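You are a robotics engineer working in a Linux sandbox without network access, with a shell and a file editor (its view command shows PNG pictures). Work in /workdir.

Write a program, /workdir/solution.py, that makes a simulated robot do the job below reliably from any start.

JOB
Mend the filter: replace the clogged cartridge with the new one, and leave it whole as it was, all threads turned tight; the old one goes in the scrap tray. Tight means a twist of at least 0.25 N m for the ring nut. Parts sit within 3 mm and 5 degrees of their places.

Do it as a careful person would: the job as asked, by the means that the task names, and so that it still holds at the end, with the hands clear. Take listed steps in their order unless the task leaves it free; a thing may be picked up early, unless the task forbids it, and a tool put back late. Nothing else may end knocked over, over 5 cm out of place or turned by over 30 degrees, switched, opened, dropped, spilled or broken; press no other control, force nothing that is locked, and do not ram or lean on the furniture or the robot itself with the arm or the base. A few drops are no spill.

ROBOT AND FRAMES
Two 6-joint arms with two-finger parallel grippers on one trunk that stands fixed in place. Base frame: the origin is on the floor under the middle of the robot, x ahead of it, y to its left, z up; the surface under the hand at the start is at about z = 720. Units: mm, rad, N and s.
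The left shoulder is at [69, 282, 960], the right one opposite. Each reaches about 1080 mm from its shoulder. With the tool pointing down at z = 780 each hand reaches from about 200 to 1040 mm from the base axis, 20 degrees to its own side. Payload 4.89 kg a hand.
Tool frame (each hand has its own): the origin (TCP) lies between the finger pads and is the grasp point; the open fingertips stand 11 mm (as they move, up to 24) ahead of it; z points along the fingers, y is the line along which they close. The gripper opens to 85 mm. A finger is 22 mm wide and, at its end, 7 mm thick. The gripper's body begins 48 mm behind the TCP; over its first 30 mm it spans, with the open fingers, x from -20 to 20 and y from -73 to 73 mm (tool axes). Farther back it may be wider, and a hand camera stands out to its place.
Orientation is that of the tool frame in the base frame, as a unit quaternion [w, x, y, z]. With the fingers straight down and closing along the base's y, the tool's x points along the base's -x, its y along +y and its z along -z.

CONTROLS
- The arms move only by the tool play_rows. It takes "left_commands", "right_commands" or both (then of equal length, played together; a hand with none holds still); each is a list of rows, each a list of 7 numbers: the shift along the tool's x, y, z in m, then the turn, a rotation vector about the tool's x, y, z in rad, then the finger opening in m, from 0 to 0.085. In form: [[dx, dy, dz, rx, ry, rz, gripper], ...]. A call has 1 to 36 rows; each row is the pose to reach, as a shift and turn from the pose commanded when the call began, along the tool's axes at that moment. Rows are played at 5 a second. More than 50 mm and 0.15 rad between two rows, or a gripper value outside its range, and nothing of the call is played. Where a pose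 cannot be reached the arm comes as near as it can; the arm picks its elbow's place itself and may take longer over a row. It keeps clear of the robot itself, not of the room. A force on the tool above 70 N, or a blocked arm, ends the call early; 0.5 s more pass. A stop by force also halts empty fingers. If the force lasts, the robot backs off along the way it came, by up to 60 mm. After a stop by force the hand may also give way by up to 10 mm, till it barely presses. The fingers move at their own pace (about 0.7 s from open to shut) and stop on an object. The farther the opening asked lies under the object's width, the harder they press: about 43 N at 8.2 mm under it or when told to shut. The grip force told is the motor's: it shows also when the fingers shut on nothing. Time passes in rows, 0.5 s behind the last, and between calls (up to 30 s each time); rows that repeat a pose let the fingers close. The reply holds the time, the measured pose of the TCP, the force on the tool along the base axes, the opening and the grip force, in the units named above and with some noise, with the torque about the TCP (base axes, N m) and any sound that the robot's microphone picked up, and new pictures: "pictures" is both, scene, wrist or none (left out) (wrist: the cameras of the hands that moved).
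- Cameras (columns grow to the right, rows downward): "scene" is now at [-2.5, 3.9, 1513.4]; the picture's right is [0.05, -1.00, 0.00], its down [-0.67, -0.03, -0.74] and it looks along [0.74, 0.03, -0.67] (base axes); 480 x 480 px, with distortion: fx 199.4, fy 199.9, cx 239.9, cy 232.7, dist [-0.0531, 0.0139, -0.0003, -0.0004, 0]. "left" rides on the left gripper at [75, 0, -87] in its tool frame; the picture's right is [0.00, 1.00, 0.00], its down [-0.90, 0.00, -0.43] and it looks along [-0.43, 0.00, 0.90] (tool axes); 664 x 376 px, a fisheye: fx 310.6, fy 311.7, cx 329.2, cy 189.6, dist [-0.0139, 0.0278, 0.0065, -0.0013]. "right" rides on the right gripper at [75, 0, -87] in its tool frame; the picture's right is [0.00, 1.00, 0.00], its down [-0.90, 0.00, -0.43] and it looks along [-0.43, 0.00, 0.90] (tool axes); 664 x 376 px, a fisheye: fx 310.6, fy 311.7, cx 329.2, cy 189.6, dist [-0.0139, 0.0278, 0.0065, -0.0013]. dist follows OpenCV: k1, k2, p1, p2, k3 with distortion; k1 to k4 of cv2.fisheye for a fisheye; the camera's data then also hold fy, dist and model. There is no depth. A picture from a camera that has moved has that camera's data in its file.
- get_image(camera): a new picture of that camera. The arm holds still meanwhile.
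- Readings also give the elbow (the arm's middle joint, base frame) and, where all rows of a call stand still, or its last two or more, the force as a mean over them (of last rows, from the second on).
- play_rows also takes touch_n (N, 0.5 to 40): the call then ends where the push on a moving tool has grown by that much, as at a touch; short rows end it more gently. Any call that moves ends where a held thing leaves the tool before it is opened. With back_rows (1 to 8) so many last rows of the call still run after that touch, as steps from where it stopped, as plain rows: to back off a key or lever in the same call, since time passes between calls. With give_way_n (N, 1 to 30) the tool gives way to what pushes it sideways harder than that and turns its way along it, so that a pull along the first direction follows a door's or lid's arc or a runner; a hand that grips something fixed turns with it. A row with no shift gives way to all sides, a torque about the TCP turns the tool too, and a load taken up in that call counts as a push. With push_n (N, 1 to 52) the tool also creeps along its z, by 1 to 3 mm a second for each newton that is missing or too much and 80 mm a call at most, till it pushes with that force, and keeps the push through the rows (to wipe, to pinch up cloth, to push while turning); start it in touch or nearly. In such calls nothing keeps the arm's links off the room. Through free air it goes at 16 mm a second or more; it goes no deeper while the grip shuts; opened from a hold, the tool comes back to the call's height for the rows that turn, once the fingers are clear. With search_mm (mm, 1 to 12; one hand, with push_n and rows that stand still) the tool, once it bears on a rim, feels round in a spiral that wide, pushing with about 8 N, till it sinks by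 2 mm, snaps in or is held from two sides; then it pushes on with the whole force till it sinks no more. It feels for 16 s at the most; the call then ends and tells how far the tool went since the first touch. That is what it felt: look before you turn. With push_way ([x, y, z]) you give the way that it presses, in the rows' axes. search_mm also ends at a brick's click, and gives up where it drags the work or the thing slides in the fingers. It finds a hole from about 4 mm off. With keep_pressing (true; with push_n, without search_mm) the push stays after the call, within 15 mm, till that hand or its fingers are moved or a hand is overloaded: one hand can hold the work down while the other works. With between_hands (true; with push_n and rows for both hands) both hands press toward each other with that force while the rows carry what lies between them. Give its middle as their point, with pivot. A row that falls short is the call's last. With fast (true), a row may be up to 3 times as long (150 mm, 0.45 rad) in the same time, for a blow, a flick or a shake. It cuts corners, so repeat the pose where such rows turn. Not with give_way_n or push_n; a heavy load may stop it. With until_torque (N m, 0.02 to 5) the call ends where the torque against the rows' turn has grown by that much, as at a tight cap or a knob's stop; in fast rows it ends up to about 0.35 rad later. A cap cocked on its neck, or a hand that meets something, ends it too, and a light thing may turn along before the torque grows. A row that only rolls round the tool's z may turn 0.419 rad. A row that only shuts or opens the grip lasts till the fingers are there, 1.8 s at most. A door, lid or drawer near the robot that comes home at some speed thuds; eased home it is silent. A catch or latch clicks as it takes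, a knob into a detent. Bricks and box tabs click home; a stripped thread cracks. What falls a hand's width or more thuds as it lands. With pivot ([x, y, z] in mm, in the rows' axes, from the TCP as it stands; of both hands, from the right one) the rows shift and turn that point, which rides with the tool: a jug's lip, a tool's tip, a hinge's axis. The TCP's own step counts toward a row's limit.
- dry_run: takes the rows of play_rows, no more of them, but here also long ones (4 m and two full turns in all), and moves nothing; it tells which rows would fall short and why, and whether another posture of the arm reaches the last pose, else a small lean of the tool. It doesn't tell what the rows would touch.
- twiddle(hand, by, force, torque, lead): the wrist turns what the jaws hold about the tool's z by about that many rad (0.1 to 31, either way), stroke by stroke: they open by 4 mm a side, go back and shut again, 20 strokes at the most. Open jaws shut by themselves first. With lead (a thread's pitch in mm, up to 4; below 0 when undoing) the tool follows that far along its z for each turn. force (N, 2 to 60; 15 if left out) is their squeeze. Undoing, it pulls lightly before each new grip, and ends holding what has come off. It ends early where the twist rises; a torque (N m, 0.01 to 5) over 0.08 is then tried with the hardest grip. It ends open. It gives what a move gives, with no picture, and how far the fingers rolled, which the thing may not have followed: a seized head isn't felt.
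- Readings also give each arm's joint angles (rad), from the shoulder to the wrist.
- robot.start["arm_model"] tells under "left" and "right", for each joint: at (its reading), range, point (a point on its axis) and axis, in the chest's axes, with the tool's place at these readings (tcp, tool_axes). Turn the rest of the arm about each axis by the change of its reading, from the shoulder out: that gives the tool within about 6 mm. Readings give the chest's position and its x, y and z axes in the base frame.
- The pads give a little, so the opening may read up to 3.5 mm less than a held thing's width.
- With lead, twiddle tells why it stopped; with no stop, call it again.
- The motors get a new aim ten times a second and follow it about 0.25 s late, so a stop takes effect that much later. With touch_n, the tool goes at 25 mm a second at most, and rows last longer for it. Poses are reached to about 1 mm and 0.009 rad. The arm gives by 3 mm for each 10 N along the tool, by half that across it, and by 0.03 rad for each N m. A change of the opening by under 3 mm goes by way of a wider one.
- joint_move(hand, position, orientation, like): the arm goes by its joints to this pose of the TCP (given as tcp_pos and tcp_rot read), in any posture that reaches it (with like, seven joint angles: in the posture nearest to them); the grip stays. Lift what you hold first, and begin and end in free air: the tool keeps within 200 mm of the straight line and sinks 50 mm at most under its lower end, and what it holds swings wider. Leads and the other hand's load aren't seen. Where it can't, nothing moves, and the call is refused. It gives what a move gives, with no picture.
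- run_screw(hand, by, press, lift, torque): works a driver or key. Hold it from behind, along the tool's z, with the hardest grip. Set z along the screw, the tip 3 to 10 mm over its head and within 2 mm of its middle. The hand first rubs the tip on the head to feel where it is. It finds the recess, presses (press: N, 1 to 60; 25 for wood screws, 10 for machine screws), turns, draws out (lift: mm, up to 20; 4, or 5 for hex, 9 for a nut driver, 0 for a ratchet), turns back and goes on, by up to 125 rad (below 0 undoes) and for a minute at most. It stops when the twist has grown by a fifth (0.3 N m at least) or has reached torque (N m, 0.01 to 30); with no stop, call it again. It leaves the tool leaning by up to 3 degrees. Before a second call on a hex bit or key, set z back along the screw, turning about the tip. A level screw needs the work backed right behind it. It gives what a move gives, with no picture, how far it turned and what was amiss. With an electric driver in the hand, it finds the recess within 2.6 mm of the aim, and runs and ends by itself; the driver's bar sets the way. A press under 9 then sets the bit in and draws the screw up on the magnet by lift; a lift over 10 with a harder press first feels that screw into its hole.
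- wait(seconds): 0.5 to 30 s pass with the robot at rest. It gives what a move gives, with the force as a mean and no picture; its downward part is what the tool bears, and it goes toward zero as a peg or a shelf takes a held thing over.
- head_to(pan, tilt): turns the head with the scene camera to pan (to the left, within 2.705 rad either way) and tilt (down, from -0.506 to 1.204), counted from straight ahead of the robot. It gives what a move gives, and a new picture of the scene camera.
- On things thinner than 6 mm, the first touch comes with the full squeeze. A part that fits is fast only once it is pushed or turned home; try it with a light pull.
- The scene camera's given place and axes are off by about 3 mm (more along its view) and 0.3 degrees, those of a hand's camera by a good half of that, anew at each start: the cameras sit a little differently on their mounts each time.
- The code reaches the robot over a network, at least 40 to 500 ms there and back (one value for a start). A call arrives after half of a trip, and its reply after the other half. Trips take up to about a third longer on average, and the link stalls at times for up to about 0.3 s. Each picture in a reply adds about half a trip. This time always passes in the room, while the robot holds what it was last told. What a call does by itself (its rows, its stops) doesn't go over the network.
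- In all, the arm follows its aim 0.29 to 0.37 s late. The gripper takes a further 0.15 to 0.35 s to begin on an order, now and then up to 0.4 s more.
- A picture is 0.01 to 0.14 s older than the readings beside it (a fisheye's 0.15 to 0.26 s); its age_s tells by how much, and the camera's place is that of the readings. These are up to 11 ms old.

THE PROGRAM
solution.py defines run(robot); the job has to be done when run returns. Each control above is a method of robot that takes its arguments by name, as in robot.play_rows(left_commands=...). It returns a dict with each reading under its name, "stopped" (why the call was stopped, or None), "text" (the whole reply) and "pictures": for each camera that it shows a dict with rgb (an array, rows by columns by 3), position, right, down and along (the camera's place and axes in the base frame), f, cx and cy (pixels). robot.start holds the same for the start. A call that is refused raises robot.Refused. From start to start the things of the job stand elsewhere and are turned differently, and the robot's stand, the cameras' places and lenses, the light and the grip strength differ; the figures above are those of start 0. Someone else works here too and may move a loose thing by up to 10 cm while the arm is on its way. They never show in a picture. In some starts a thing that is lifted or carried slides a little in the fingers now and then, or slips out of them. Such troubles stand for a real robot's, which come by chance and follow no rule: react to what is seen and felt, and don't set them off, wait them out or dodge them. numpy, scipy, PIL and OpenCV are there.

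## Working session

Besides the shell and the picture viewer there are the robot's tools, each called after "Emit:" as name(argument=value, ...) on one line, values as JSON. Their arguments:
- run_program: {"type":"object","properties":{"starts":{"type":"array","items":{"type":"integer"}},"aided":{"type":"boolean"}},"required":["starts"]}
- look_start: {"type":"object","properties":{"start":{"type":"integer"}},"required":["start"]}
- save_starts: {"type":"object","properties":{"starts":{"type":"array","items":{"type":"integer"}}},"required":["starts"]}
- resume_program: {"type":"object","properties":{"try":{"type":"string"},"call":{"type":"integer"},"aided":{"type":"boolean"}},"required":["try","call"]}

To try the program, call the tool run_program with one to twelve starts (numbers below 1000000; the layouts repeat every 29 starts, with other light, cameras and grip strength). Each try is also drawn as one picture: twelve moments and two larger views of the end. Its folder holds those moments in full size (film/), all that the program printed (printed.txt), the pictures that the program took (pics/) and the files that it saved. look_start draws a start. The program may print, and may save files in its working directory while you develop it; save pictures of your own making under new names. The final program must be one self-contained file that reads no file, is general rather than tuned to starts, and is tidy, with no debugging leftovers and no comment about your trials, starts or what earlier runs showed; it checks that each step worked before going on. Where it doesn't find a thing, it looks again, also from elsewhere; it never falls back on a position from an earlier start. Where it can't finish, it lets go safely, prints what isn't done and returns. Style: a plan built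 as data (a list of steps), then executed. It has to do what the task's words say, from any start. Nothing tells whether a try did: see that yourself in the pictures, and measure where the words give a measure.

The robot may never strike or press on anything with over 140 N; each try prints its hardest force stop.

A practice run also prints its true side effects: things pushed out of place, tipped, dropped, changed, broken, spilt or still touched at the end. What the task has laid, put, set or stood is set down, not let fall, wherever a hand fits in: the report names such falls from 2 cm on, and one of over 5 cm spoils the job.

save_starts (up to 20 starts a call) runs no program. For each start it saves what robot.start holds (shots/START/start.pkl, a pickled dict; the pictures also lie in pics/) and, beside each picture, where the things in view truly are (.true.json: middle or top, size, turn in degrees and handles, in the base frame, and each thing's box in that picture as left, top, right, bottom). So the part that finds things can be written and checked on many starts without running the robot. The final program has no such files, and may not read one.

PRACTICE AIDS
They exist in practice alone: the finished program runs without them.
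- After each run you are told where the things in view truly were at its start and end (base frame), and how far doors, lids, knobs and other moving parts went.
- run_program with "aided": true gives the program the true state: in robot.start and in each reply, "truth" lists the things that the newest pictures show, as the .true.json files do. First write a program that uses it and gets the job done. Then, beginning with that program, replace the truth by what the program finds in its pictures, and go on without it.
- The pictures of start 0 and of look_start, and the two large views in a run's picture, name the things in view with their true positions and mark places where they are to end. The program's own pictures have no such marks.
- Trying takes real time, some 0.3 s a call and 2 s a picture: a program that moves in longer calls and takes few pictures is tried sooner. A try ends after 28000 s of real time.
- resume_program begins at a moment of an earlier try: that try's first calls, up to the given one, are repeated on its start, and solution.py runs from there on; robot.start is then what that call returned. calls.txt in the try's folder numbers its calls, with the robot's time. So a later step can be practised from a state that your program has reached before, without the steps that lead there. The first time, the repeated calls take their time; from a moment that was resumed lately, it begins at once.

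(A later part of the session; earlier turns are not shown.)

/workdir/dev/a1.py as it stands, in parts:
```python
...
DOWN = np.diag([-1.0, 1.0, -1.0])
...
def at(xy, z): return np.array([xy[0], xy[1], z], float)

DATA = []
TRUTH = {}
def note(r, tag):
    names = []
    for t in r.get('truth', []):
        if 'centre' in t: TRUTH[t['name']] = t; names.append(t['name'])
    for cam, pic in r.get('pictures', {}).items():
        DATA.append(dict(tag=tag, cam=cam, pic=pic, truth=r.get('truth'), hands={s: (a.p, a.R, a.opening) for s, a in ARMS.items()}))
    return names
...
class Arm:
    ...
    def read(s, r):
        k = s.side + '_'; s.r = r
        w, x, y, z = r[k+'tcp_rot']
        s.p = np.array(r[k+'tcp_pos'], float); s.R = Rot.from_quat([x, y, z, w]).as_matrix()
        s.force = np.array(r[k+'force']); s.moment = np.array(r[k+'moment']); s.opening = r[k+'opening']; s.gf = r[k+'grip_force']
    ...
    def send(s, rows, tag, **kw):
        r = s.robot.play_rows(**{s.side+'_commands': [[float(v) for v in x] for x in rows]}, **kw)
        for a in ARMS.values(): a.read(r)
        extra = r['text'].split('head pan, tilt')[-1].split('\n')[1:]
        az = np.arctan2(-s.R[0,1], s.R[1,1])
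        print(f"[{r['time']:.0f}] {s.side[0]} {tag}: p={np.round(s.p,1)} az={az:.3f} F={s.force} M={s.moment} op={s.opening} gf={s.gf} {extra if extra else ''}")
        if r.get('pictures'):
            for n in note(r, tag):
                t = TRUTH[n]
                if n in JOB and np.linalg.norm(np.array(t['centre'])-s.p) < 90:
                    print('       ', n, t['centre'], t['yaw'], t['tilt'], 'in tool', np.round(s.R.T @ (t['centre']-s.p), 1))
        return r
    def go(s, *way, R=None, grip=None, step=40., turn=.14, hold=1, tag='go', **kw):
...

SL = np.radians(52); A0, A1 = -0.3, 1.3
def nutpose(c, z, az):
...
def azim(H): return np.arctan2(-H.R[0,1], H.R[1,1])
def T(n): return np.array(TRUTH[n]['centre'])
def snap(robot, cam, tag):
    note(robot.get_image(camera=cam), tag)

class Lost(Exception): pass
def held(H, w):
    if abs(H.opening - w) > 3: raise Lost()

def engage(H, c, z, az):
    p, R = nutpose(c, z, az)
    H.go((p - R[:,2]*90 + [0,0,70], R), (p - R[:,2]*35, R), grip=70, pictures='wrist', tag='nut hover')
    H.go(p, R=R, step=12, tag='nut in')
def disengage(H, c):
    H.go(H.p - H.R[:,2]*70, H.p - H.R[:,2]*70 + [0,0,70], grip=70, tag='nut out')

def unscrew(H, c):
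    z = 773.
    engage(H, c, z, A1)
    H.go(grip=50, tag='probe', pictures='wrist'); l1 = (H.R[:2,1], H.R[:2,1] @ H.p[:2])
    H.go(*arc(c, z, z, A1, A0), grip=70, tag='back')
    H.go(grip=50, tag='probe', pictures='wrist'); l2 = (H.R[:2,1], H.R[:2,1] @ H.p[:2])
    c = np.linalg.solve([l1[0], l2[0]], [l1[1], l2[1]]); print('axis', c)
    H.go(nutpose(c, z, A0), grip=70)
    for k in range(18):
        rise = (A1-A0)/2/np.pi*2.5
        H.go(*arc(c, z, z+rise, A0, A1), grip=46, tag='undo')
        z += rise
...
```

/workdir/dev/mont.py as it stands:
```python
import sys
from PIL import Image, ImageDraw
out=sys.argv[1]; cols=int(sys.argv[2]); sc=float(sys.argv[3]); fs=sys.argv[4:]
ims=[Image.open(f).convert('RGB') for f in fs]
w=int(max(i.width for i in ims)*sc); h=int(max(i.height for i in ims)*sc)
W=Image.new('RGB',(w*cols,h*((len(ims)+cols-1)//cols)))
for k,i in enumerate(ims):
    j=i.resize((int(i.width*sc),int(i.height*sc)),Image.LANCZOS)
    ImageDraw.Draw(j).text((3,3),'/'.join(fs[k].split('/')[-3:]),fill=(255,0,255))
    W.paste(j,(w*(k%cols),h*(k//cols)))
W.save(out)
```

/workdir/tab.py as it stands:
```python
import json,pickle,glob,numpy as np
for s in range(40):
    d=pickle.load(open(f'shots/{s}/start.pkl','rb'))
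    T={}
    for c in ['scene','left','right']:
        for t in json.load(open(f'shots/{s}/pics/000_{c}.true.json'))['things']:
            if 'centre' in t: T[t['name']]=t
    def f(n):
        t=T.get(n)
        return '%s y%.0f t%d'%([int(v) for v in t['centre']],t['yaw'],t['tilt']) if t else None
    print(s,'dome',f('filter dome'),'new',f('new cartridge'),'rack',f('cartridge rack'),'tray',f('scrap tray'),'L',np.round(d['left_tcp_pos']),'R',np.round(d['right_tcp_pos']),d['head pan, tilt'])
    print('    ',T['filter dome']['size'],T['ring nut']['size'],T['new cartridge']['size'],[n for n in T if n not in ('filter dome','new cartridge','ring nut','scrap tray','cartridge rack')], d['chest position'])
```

```bash
cd /workdir && grep -v -E "undo|back:|r do:" runs/012_start0/printed.txt | cut -c1-260 | sed 's/  */ /g' | tail -32; python3 tab.py | sed -n 41,58p | grep -v "^  " | cut -c1-120
```

```text
 filter dome [632.0, 35.0, 812.0] -90.0 0 in tool [-30. -0.6 19.4]
 ring nut [632.0, 35.0, 769.0] -90.0 0 in tool [ 3.9 -0.5 45.9]
[20] r nut in: p=[632.7 25.6 780.4] az=1.303 F=[ 0.7 -0.5 0.3] M=[-0.01 0. 0. ] op=70.5 gf=0.0 
[22] r probe: p=[629.6 26. 780.3] az=1.307 F=[-9.9 0.9 1.3] M=[ 0.06 -0.12 0.29] op=55.5 gf=24.5 
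 filter dome [632.0, 35.0, 812.0] -90.0 0 in tool [-30.7 0.2 -12.1]
 ring nut [632.0, 35.0, 769.0] -90.0 0 in tool [ 3.2 -0. 14.3]
[29] r probe: p=[627.4 36.5 778.2] az=-0.301 F=[ 2.5 11.9 1.1] M=[ 0.04 -0.16 0.09] op=55.6 gf=21.5 
 filter dome [632.0, 35.0, 812.0] -90.0 0 in tool [-29.7 0.1 -16.9]
 ring nut [632.0, 35.0, 769.0] -90.0 0 in tool [ 4.3 -0.1 9.5]
axis [632.04833157 35.05803549]
[32] r go: p=[625.5 35.7 778.8] az=-0.305 F=[ 0.3 -0.5 -0.2] M=[ 0.04 -0.01 -0.01] op=69.9 gf=0.1 
[128] r pull: p=[629.8 27.9 786.2] az=1.299 F=[-0.4 -0.4 -8.3] M=[-0.01 -0.33 0.01] op=55.5 gf=35.1 
[138] r pull: p=[629.8 28.3 789.6] az=1.301 F=[ 0.1 -0.6 -0.5] M=[ 0.02 0. -0.03] op=55.4 gf=39.1 
[148] r pull: p=[629.3 27.4 791.6] az=1.303 F=[ 0. -0.2 0.1] M=[-0.02 -0.08 0.01] op=56.1 gf=39.6 
[149] r go: p=[629.4 27.2 788.7] az=1.300 F=[0.7 0.7 0.1] M=[ 0.02 0.06 -0.01] op=56.1 gf=38.9 
[151] r nut out: p=[616.6 -28.1 902.5] az=1.300 F=[-0.2 0.1 -0.3] M=[-0.01 0. 0. ] op=70.0 gf=0.1 
[155] r go: p=[630.7 -22.8 919.3] az=0.004 F=[-0.9 0.3 -0.1] M=[ 0.01 0.02 -0.01] op=70.0 gf=0.1 
[156] r look filter dome: p=[632.1 35.2 923.6] az=-0.004 F=[ 0.5 -0.1 -0.4] M=[-0.05 -0.01 -0.02] op=70.0 gf=0.0 
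[158] r hover filter dome: p=[633.8 33.4 878.9] az=0.004 F=[-0.3 0.6 0.6] M=[-0.02 0.05 0.03] op=70.0 gf=0.2 
 filter dome [632.0, 35.0, 812.0] -90.0 0 in tool [ 2.1 1.3 66.9]
[160] r go: p=[631.3 36.2 830. ] az=-0.002 F=[ 0. 1.1 -0.4] M=[ 0.01 0.02 -0.02] op=70.0 gf=0.1 
[161] r settle: p=[632.3 35. 830. ] az=-0.004 F=[0.2 0.6 0.7] M=[-0.02 -0.04 0.02] op=70.0 gf=0.0 
[163] r grip filter dome: p=[632.2 35. 830.1] az=-0.004 F=[-0.7 -0.4 0.9] M=[0.04 0.04 0.01] op=39.9 gf=35.9 
 filter dome [632.0, 35.0, 812.0] -90.0 0 in tool [ 0.1 -0. 18.1]
 ring nut [632.0, 35.0, 777.0] 27.0 0 in tool [-0.1 -0.1 53.1]
[166] r carry: p=[632. 34.5 862.2] az=-0.004 F=[0.6 0.6 1.8] M=[-0.03 -0.04 -0.01] op=39.2 gf=40.6 
 filter dome [632.0, 35.0, 812.0] -90.0 0 in tool [-0.3 0.4 50.2]
 ring nut [632.0, 35.0, 777.0] 27.0 0 in tool [-0.5 0.3 85.2]
[167] r carry: p=[631.4 36.5 911.2] az=-0.004 F=[-0.2 0.1 0.4] M=[0. 0. 0.01] op=28.8 gf=0.1 ['stopped in row 3 (right hand): the held thing left the tool; the commanded pose is now the measured one']
LOST
[172] r lost: p=[632.5 35.7 960.2] az=-0.004 F=[-0.2 0.6 0. ] M=[ 0.02 -0.01 -0.01] op=85.1 gf=0.1 
{'ring nut': ([632.0, 35.0, 777.0], 0), 'filter dome': ([632.0, 35.0, 812.0], 0), 'new cartridge': ([445.0, 261.0, 754.0], 0)}
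20 dome [632, 35, 812] y-90 t0 new [635, 119, 754] y162 t0 rack [567, 305, 732] y-90 t0 tray [557, -245, 735] y-90 t0 L 
21 dome [632, 35, 812] y-90 t0 new [692, 281, 734] y25 t90 rack [612, 344, 732] y-57 t0 tray [557, -245, 735] y-90 t0 L 
22 dome [632, 85, 812] y-90 t0 new [669, 225, 734] y-114 t90 rack [567, 279, 732] y-117 t0 tray [557, -195, 735] y-90 t0
23 dome [632, 35, 812] y-90 t0 new [547, 390, 754] y69 t0 rack [567, 305, 732] y-90 t0 tray [557, -245, 735] y-90 t0 L [
24 dome [632, 35, 812] y-90 t0 new [548, 318, 754] y-7 t0 rack [622, 263, 732] y-97 t0 tray [557, -245, 735] y-90 t0 L [
25 dome [632, 35, 812] y-90 t0 new [560, 217, 754] y-102 t0 rack [567, 305, 732] y-90 t0 tray [557, -245, 735] y-90 t0 L
26 dome [632, 35, 812] y-90 t0 new [667, 240, 754] y56 t0 rack [596, 268, 732] y-68 t0 tray [557, -245, 735] y-90 t0 L [
27 dome [632, 35, 812] y-90 t0 new [525, 323, 754] y134 t0 rack [594, 364, 732] y-61 t0 tray [557, -245, 735] y-90 t0 L 
28 dome [632, 85, 812] y-90 t0 new [481, 364, 754] y104 t0 rack [567, 355, 732] y-90 t0 tray [557, -195, 735] y-90 t0 L 
```

```bash
cd /workdir && cat > dev/lsdata.py <<'E'
import pickle,sys,numpy as np
D=pickle.load(open(sys.argv[1]+'/data.pkl','rb'))
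for i,d in enumerate(D): print(i,d['tag'],d['cam'],np.round(d['pic']['position']), end=' | ')
E
python3 dev/lsdata.py runs/012_start1; cat > dev/showdata.py <<'E'
import pickle,sys,numpy as np
from PIL import Image, ImageDraw
run=sys.argv[1]; cols=int(sys.argv[2]); sc=float(sys.argv[3]); idx=[int(a) for a in sys.argv[4:]]
D=pickle.load(open(run+'/data.pkl','rb'))
w,h=int(664*sc),int(376*sc)
W=Image.new('RGB',(w*cols,h*((len(idx)+cols-1)//cols)))
for k,i in enumerate(idx):
    j=Image.fromarray(D[i]['pic']['rgb']).resize((w,h),Image.LANCZOS)
    ImageDraw.Draw(j).text((3,3),f"{i} {D[i]['tag']}",fill=(255,0,255))
    W.paste(j,(w*(k%cols),h*(k//cols)))
W.save('m.png')
E
```

```text
0 start scene [ -11.   -0. 1499.] | 1 start right [ 464. -153. 1168.] | 2 start left [ 569.  410. 1160.] | 3 survey right [ 443.  -85. 1085.] | 4 survey left [ 374.  413. 1027.] | 5 survey left [ 376.  288. 1026.] | 6 survey left [ 504.  282. 1026.] | 7 survey left [ 505.  417. 1026.] | 8 filter right [526.  87. 986.] | 9 nut hover right [592. -62. 795.] | 10 probe right [600. -34. 774.] | 11 probe right [517. 122. 773.] | 12 look filter dome right [ 557.   88. 1012.] | 13 hover filter dome right [556.  84. 964.] | 14 grip filter dome right [557.  85. 916.] | 15 carry right [556.  85. 947.] | 16 carry right [ 557.   86. 1007.] | 17 carry right [ 418.  -35. 1009.] | 18 carry right [416. -36. 880.] | 19 touch right [416. -35. 866.] | 20 release right [416. -35. 866.] | 21 parked right [415. -33. 988.] | 22 look clogged cartridge right [557.  84. 992.] | 23 hover clogged cartridge right [556.  86. 946.] | 24 grip clogged cartridge right [556.  87. 904.] | 25 carry right [555.  88. 925.] | 26 carry right [557.  84. 966.] | 27 carry right [ 482. -194.  964.] | 28 carry right [ 482. -193.  877.] | 29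 touch right [ 482. -193.  862.] | 30 release right [ 481. -193.  862.] | 31 scrapped right [ 482. -195.  987.] | 32 new left [349. 284. 986.] | 33 look new cartridge left [369. 286. 946.] | 34 hover new cartridge left [367. 284. 901.] | 35 grip new cartridge left [368. 285. 858.] | 36 carry left [370. 286. 896.] | 37 carry left [370. 286. 958.] | 38 carry left [557.  85. 956.] | 39 carry left [557.  85. 922.] | 40 insert left [557.  84. 901.] | 41 inserted left [556.  84. 989.] | 42 look filter dome right [416. -33. 960.] | 43 hover filter dome right [416. -36. 917.] | 44 grip filter dome right [415. -35. 866.] | 45 carry right [416. -34. 906.] | 46 carry right [ 416.  -34. 1010.] | 47 carry right [ 556.   85. 1007.] | 48 carry right [557.  86. 932.] | 49 insert right [554.  84. 914.] | 50 domed right [555.  84. 985.] | 51 nut hover right [591. -58. 800.] | 52 done right [517. 131. 773.] | 53 end scene [ -11.   -0. 1499.] | 54 end right [ 448. -112. 1037.] | 
```

```bash
cd /workdir && python3 dev/showdata.py runs/012_start1 3 0.8 3 8 12 13 14 15 21 22 23 24 28 31
```

```text
(no output)
```

View /workdir/m.png

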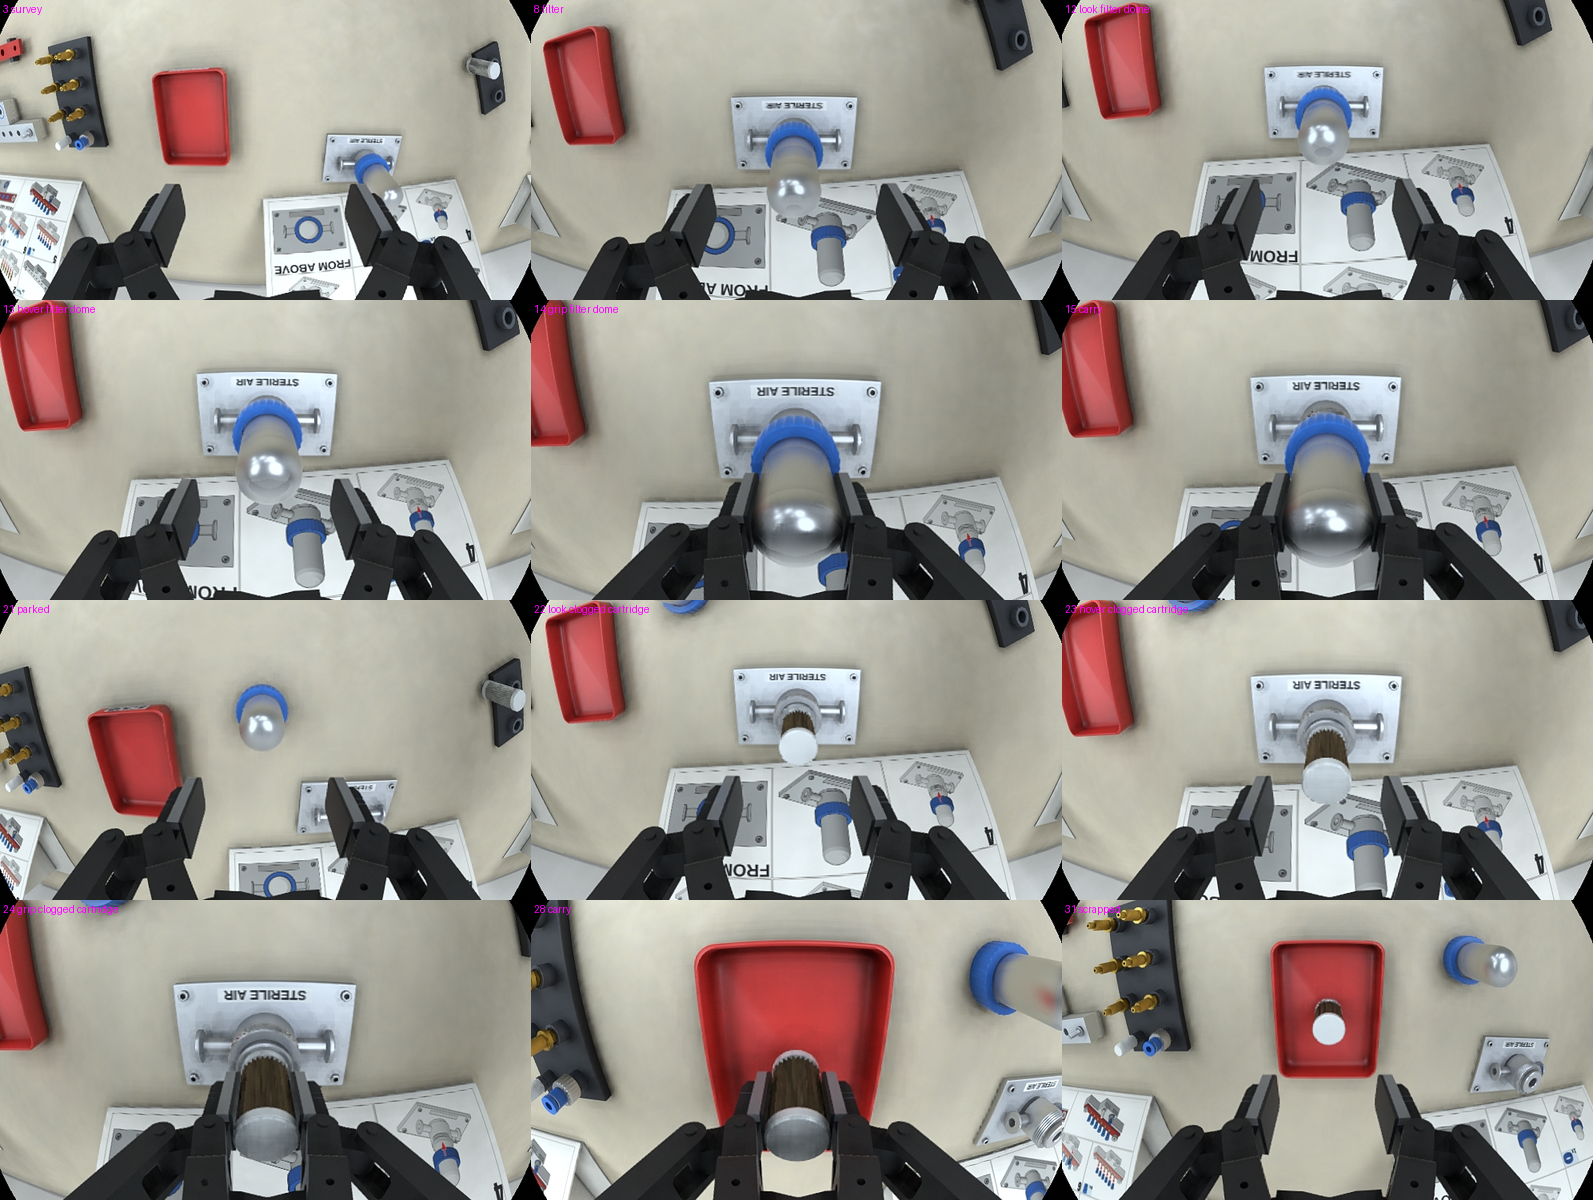

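```bash
cd /workdir && python3 dev/showdata.py runs/012_start3 3 0.8 4 5 6 7 32 33 34 35 38 39 40 41
```

```text
(no output)
```

View /workdir/m.png

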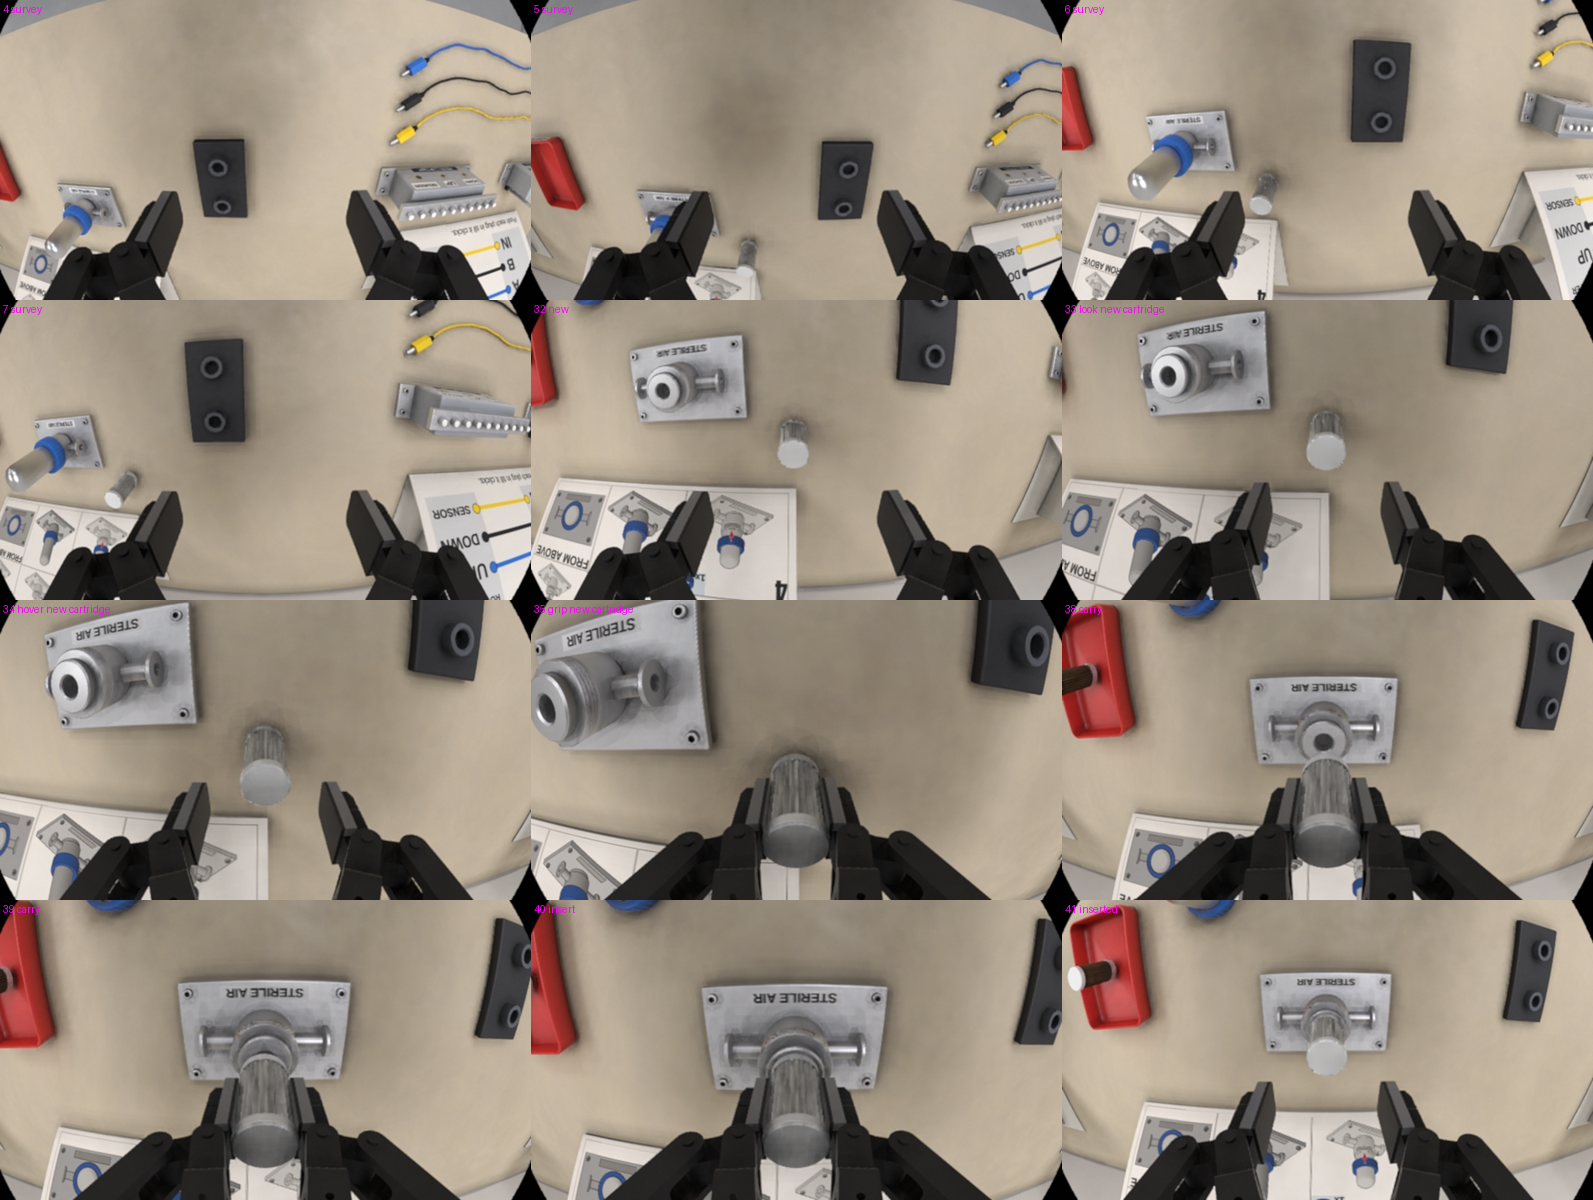

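```bash
cd /workdir && ls runs/003_start21/pics/*.png | tr '\n' ' '; python3 - <<'E'
import json,glob
for s in (9,21,22,17,19,15,3):
    T={}
    for f in glob.glob(f'shots/{s}/pics/*.true.json'):
        j=json.load(open(f))
        for t in (j if isinstance(j,list) else j.get('things',j.get('truth',[]))): T[t['name']]=t
    print(s,[(n,T[n].get('centre'),T[n].get('size'),T[n].get('yaw')) for n in T if 'filter leaflet' in n or 'new' in n])
E
```

```text
runs/003_start21/pics/000_left.png runs/003_start21/pics/000_right.png runs/003_start21/pics/000_scene.png runs/003_start21/pics/003_left.png runs/003_start21/pics/006_left.png runs/003_start21/pics/008_left.png runs/003_start21/pics/010_left.png runs/003_start21/pics/013_left.png runs/003_start21/pics/015_left.png runs/003_start21/pics/017_left.png runs/003_start21/pics/020_left.png runs/003_start21/pics/022_left.png runs/003_start21/pics/024_left.png 9 [('new cartridge', [461.0, 273.0, 734.0], [28.0, 28.0, 69.0], 149.0)]
21 [('new cartridge', [692.0, 281.0, 734.0], [28.0, 28.0, 69.0], 25.0), ('filter leaflet', [813.0, 84.0, 853.0], [420.0, 193.0, 265.0], -91.0)]
22 [('new cartridge', [669.0, 225.0, 734.0], [28.0, 28.0, 69.0], -114.0), ('filter leaflet', [799.0, 121.0, 853.0], [420.0, 193.0, 265.0], -94.0)]
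17 [('new cartridge', [616.0, 103.0, 762.0], [28.0, 28.0, 69.0], 4.0), ('filter leaflet', [827.0, 78.0, 853.0], [420.0, 193.0, 265.0], -91.0)]
19 [('new cartridge', [683.0, 94.0, 754.0], [28.0, 28.0, 69.0], -98.0), ('filter leaflet', [829.0, 54.0, 853.0], [420.0, 193.0, 265.0], -86.0)]
15 [('new cartridge', [697.0, 169.0, 754.0], [28.0, 28.0, 69.0], 23.0)]
3 [('new cartridge', [692.0, 206.0, 754.0], [28.0, 28.0, 69.0], -10.0), ('filter leaflet', [864.0, -2.0, 853.0], [420.0, 193.0, 265.0], -90.0)]
```

```bash
cd /workdir && python3 dev/mont.py m.png 2 1.2 runs/003_start21/pics/0{15,17,22,24}_left.png
```

```text
(no output)
```

View /workdir/m.png

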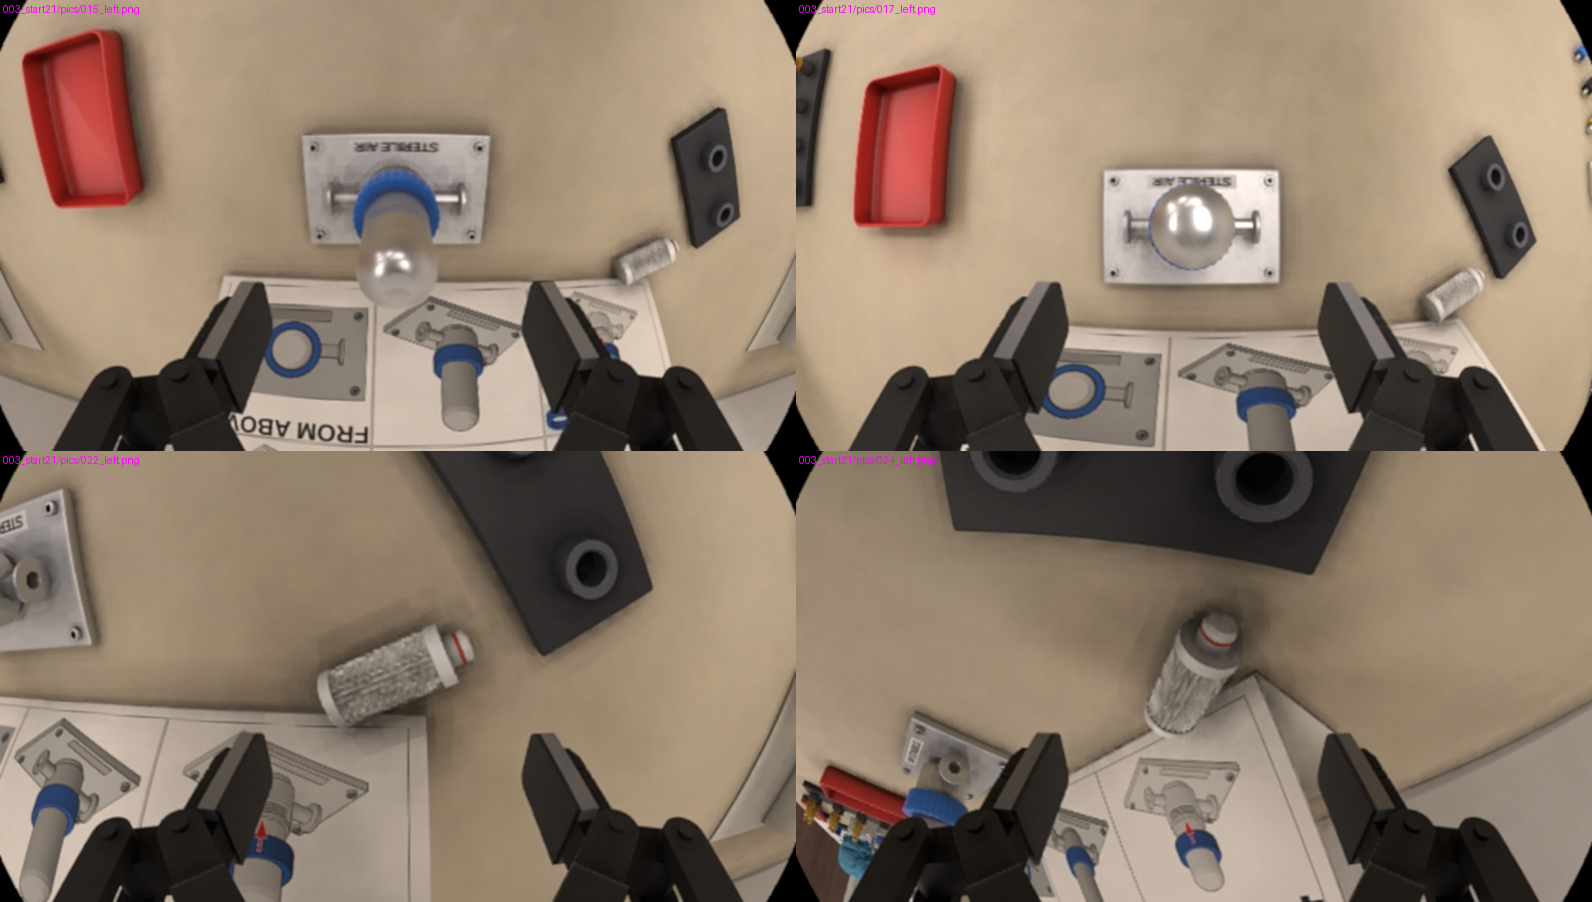

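```bash
cd /workdir && python3 - <<'E'
s=open('dev/a1.py').read()
head=s[:s.index('SL = np.radians')]
head=head.replace('print(f"[{r','0 and print(f"[{r').replace("                    print('       ', n","                    0 and print('       ', n")
body='''
def T(n): return np.array(TRUTH[n]['centre'])
def run(robot):
    L, H = Arm(robot, 'left'), Arm(robot, 'right')
    note(robot.start, 'start')
    c = T('filter dome')[:2]
    rng = np.random.default_rng(int(abs(L.p[0]*10)))
    for x, y in ((470, -180), (620, -180)):
        H.go(at((x, y), 960), R=DOWN, pictures='wrist', tag='survey')
    e = rng.normal(0, 4, 2)
    for dy in (-40, 40):
        H.go(at(c+e+[-25, dy], 900), R=DOWN, pictures='wrist', tag='filter')
    H.go(at((480, -300), 980))
    for x, y in ((470, 180), (620, 180), (620, 380), (470, 380)):
        L.go(at((x, y), 960), R=DOWN, pictures='wrist', tag='survey')
    p = T('new cartridge'); top = TRUTH['new cartridge']['foot_top_z'][1]
    e = rng.normal(0, 4, 2)
    for dy in (40, -40):
        L.go(at(p[:2]+e+[-15, dy], 885), R=DOWN, pictures='wrist', tag='look')
    if np.linalg.norm(T('new cartridge')-p) > 3: print('MOVED', p, T('new cartridge'))
    p = T('new cartridge')
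    if np.linalg.norm(p[:2]-c) > 110:
        L.go(at(p, 885), at(p, top+35), R=DOWN, grip=55, pictures='wrist', tag='hover')
    if np.linalg.norm(T('new cartridge')-p) > 3: print('MOVED LATE', p, T('new cartridge'))
    pickle.dump(DATA, open('data.pkl', 'wb'))
'''
open('solution.py','w').write(head+body)
E
```

```text
(no output)
```

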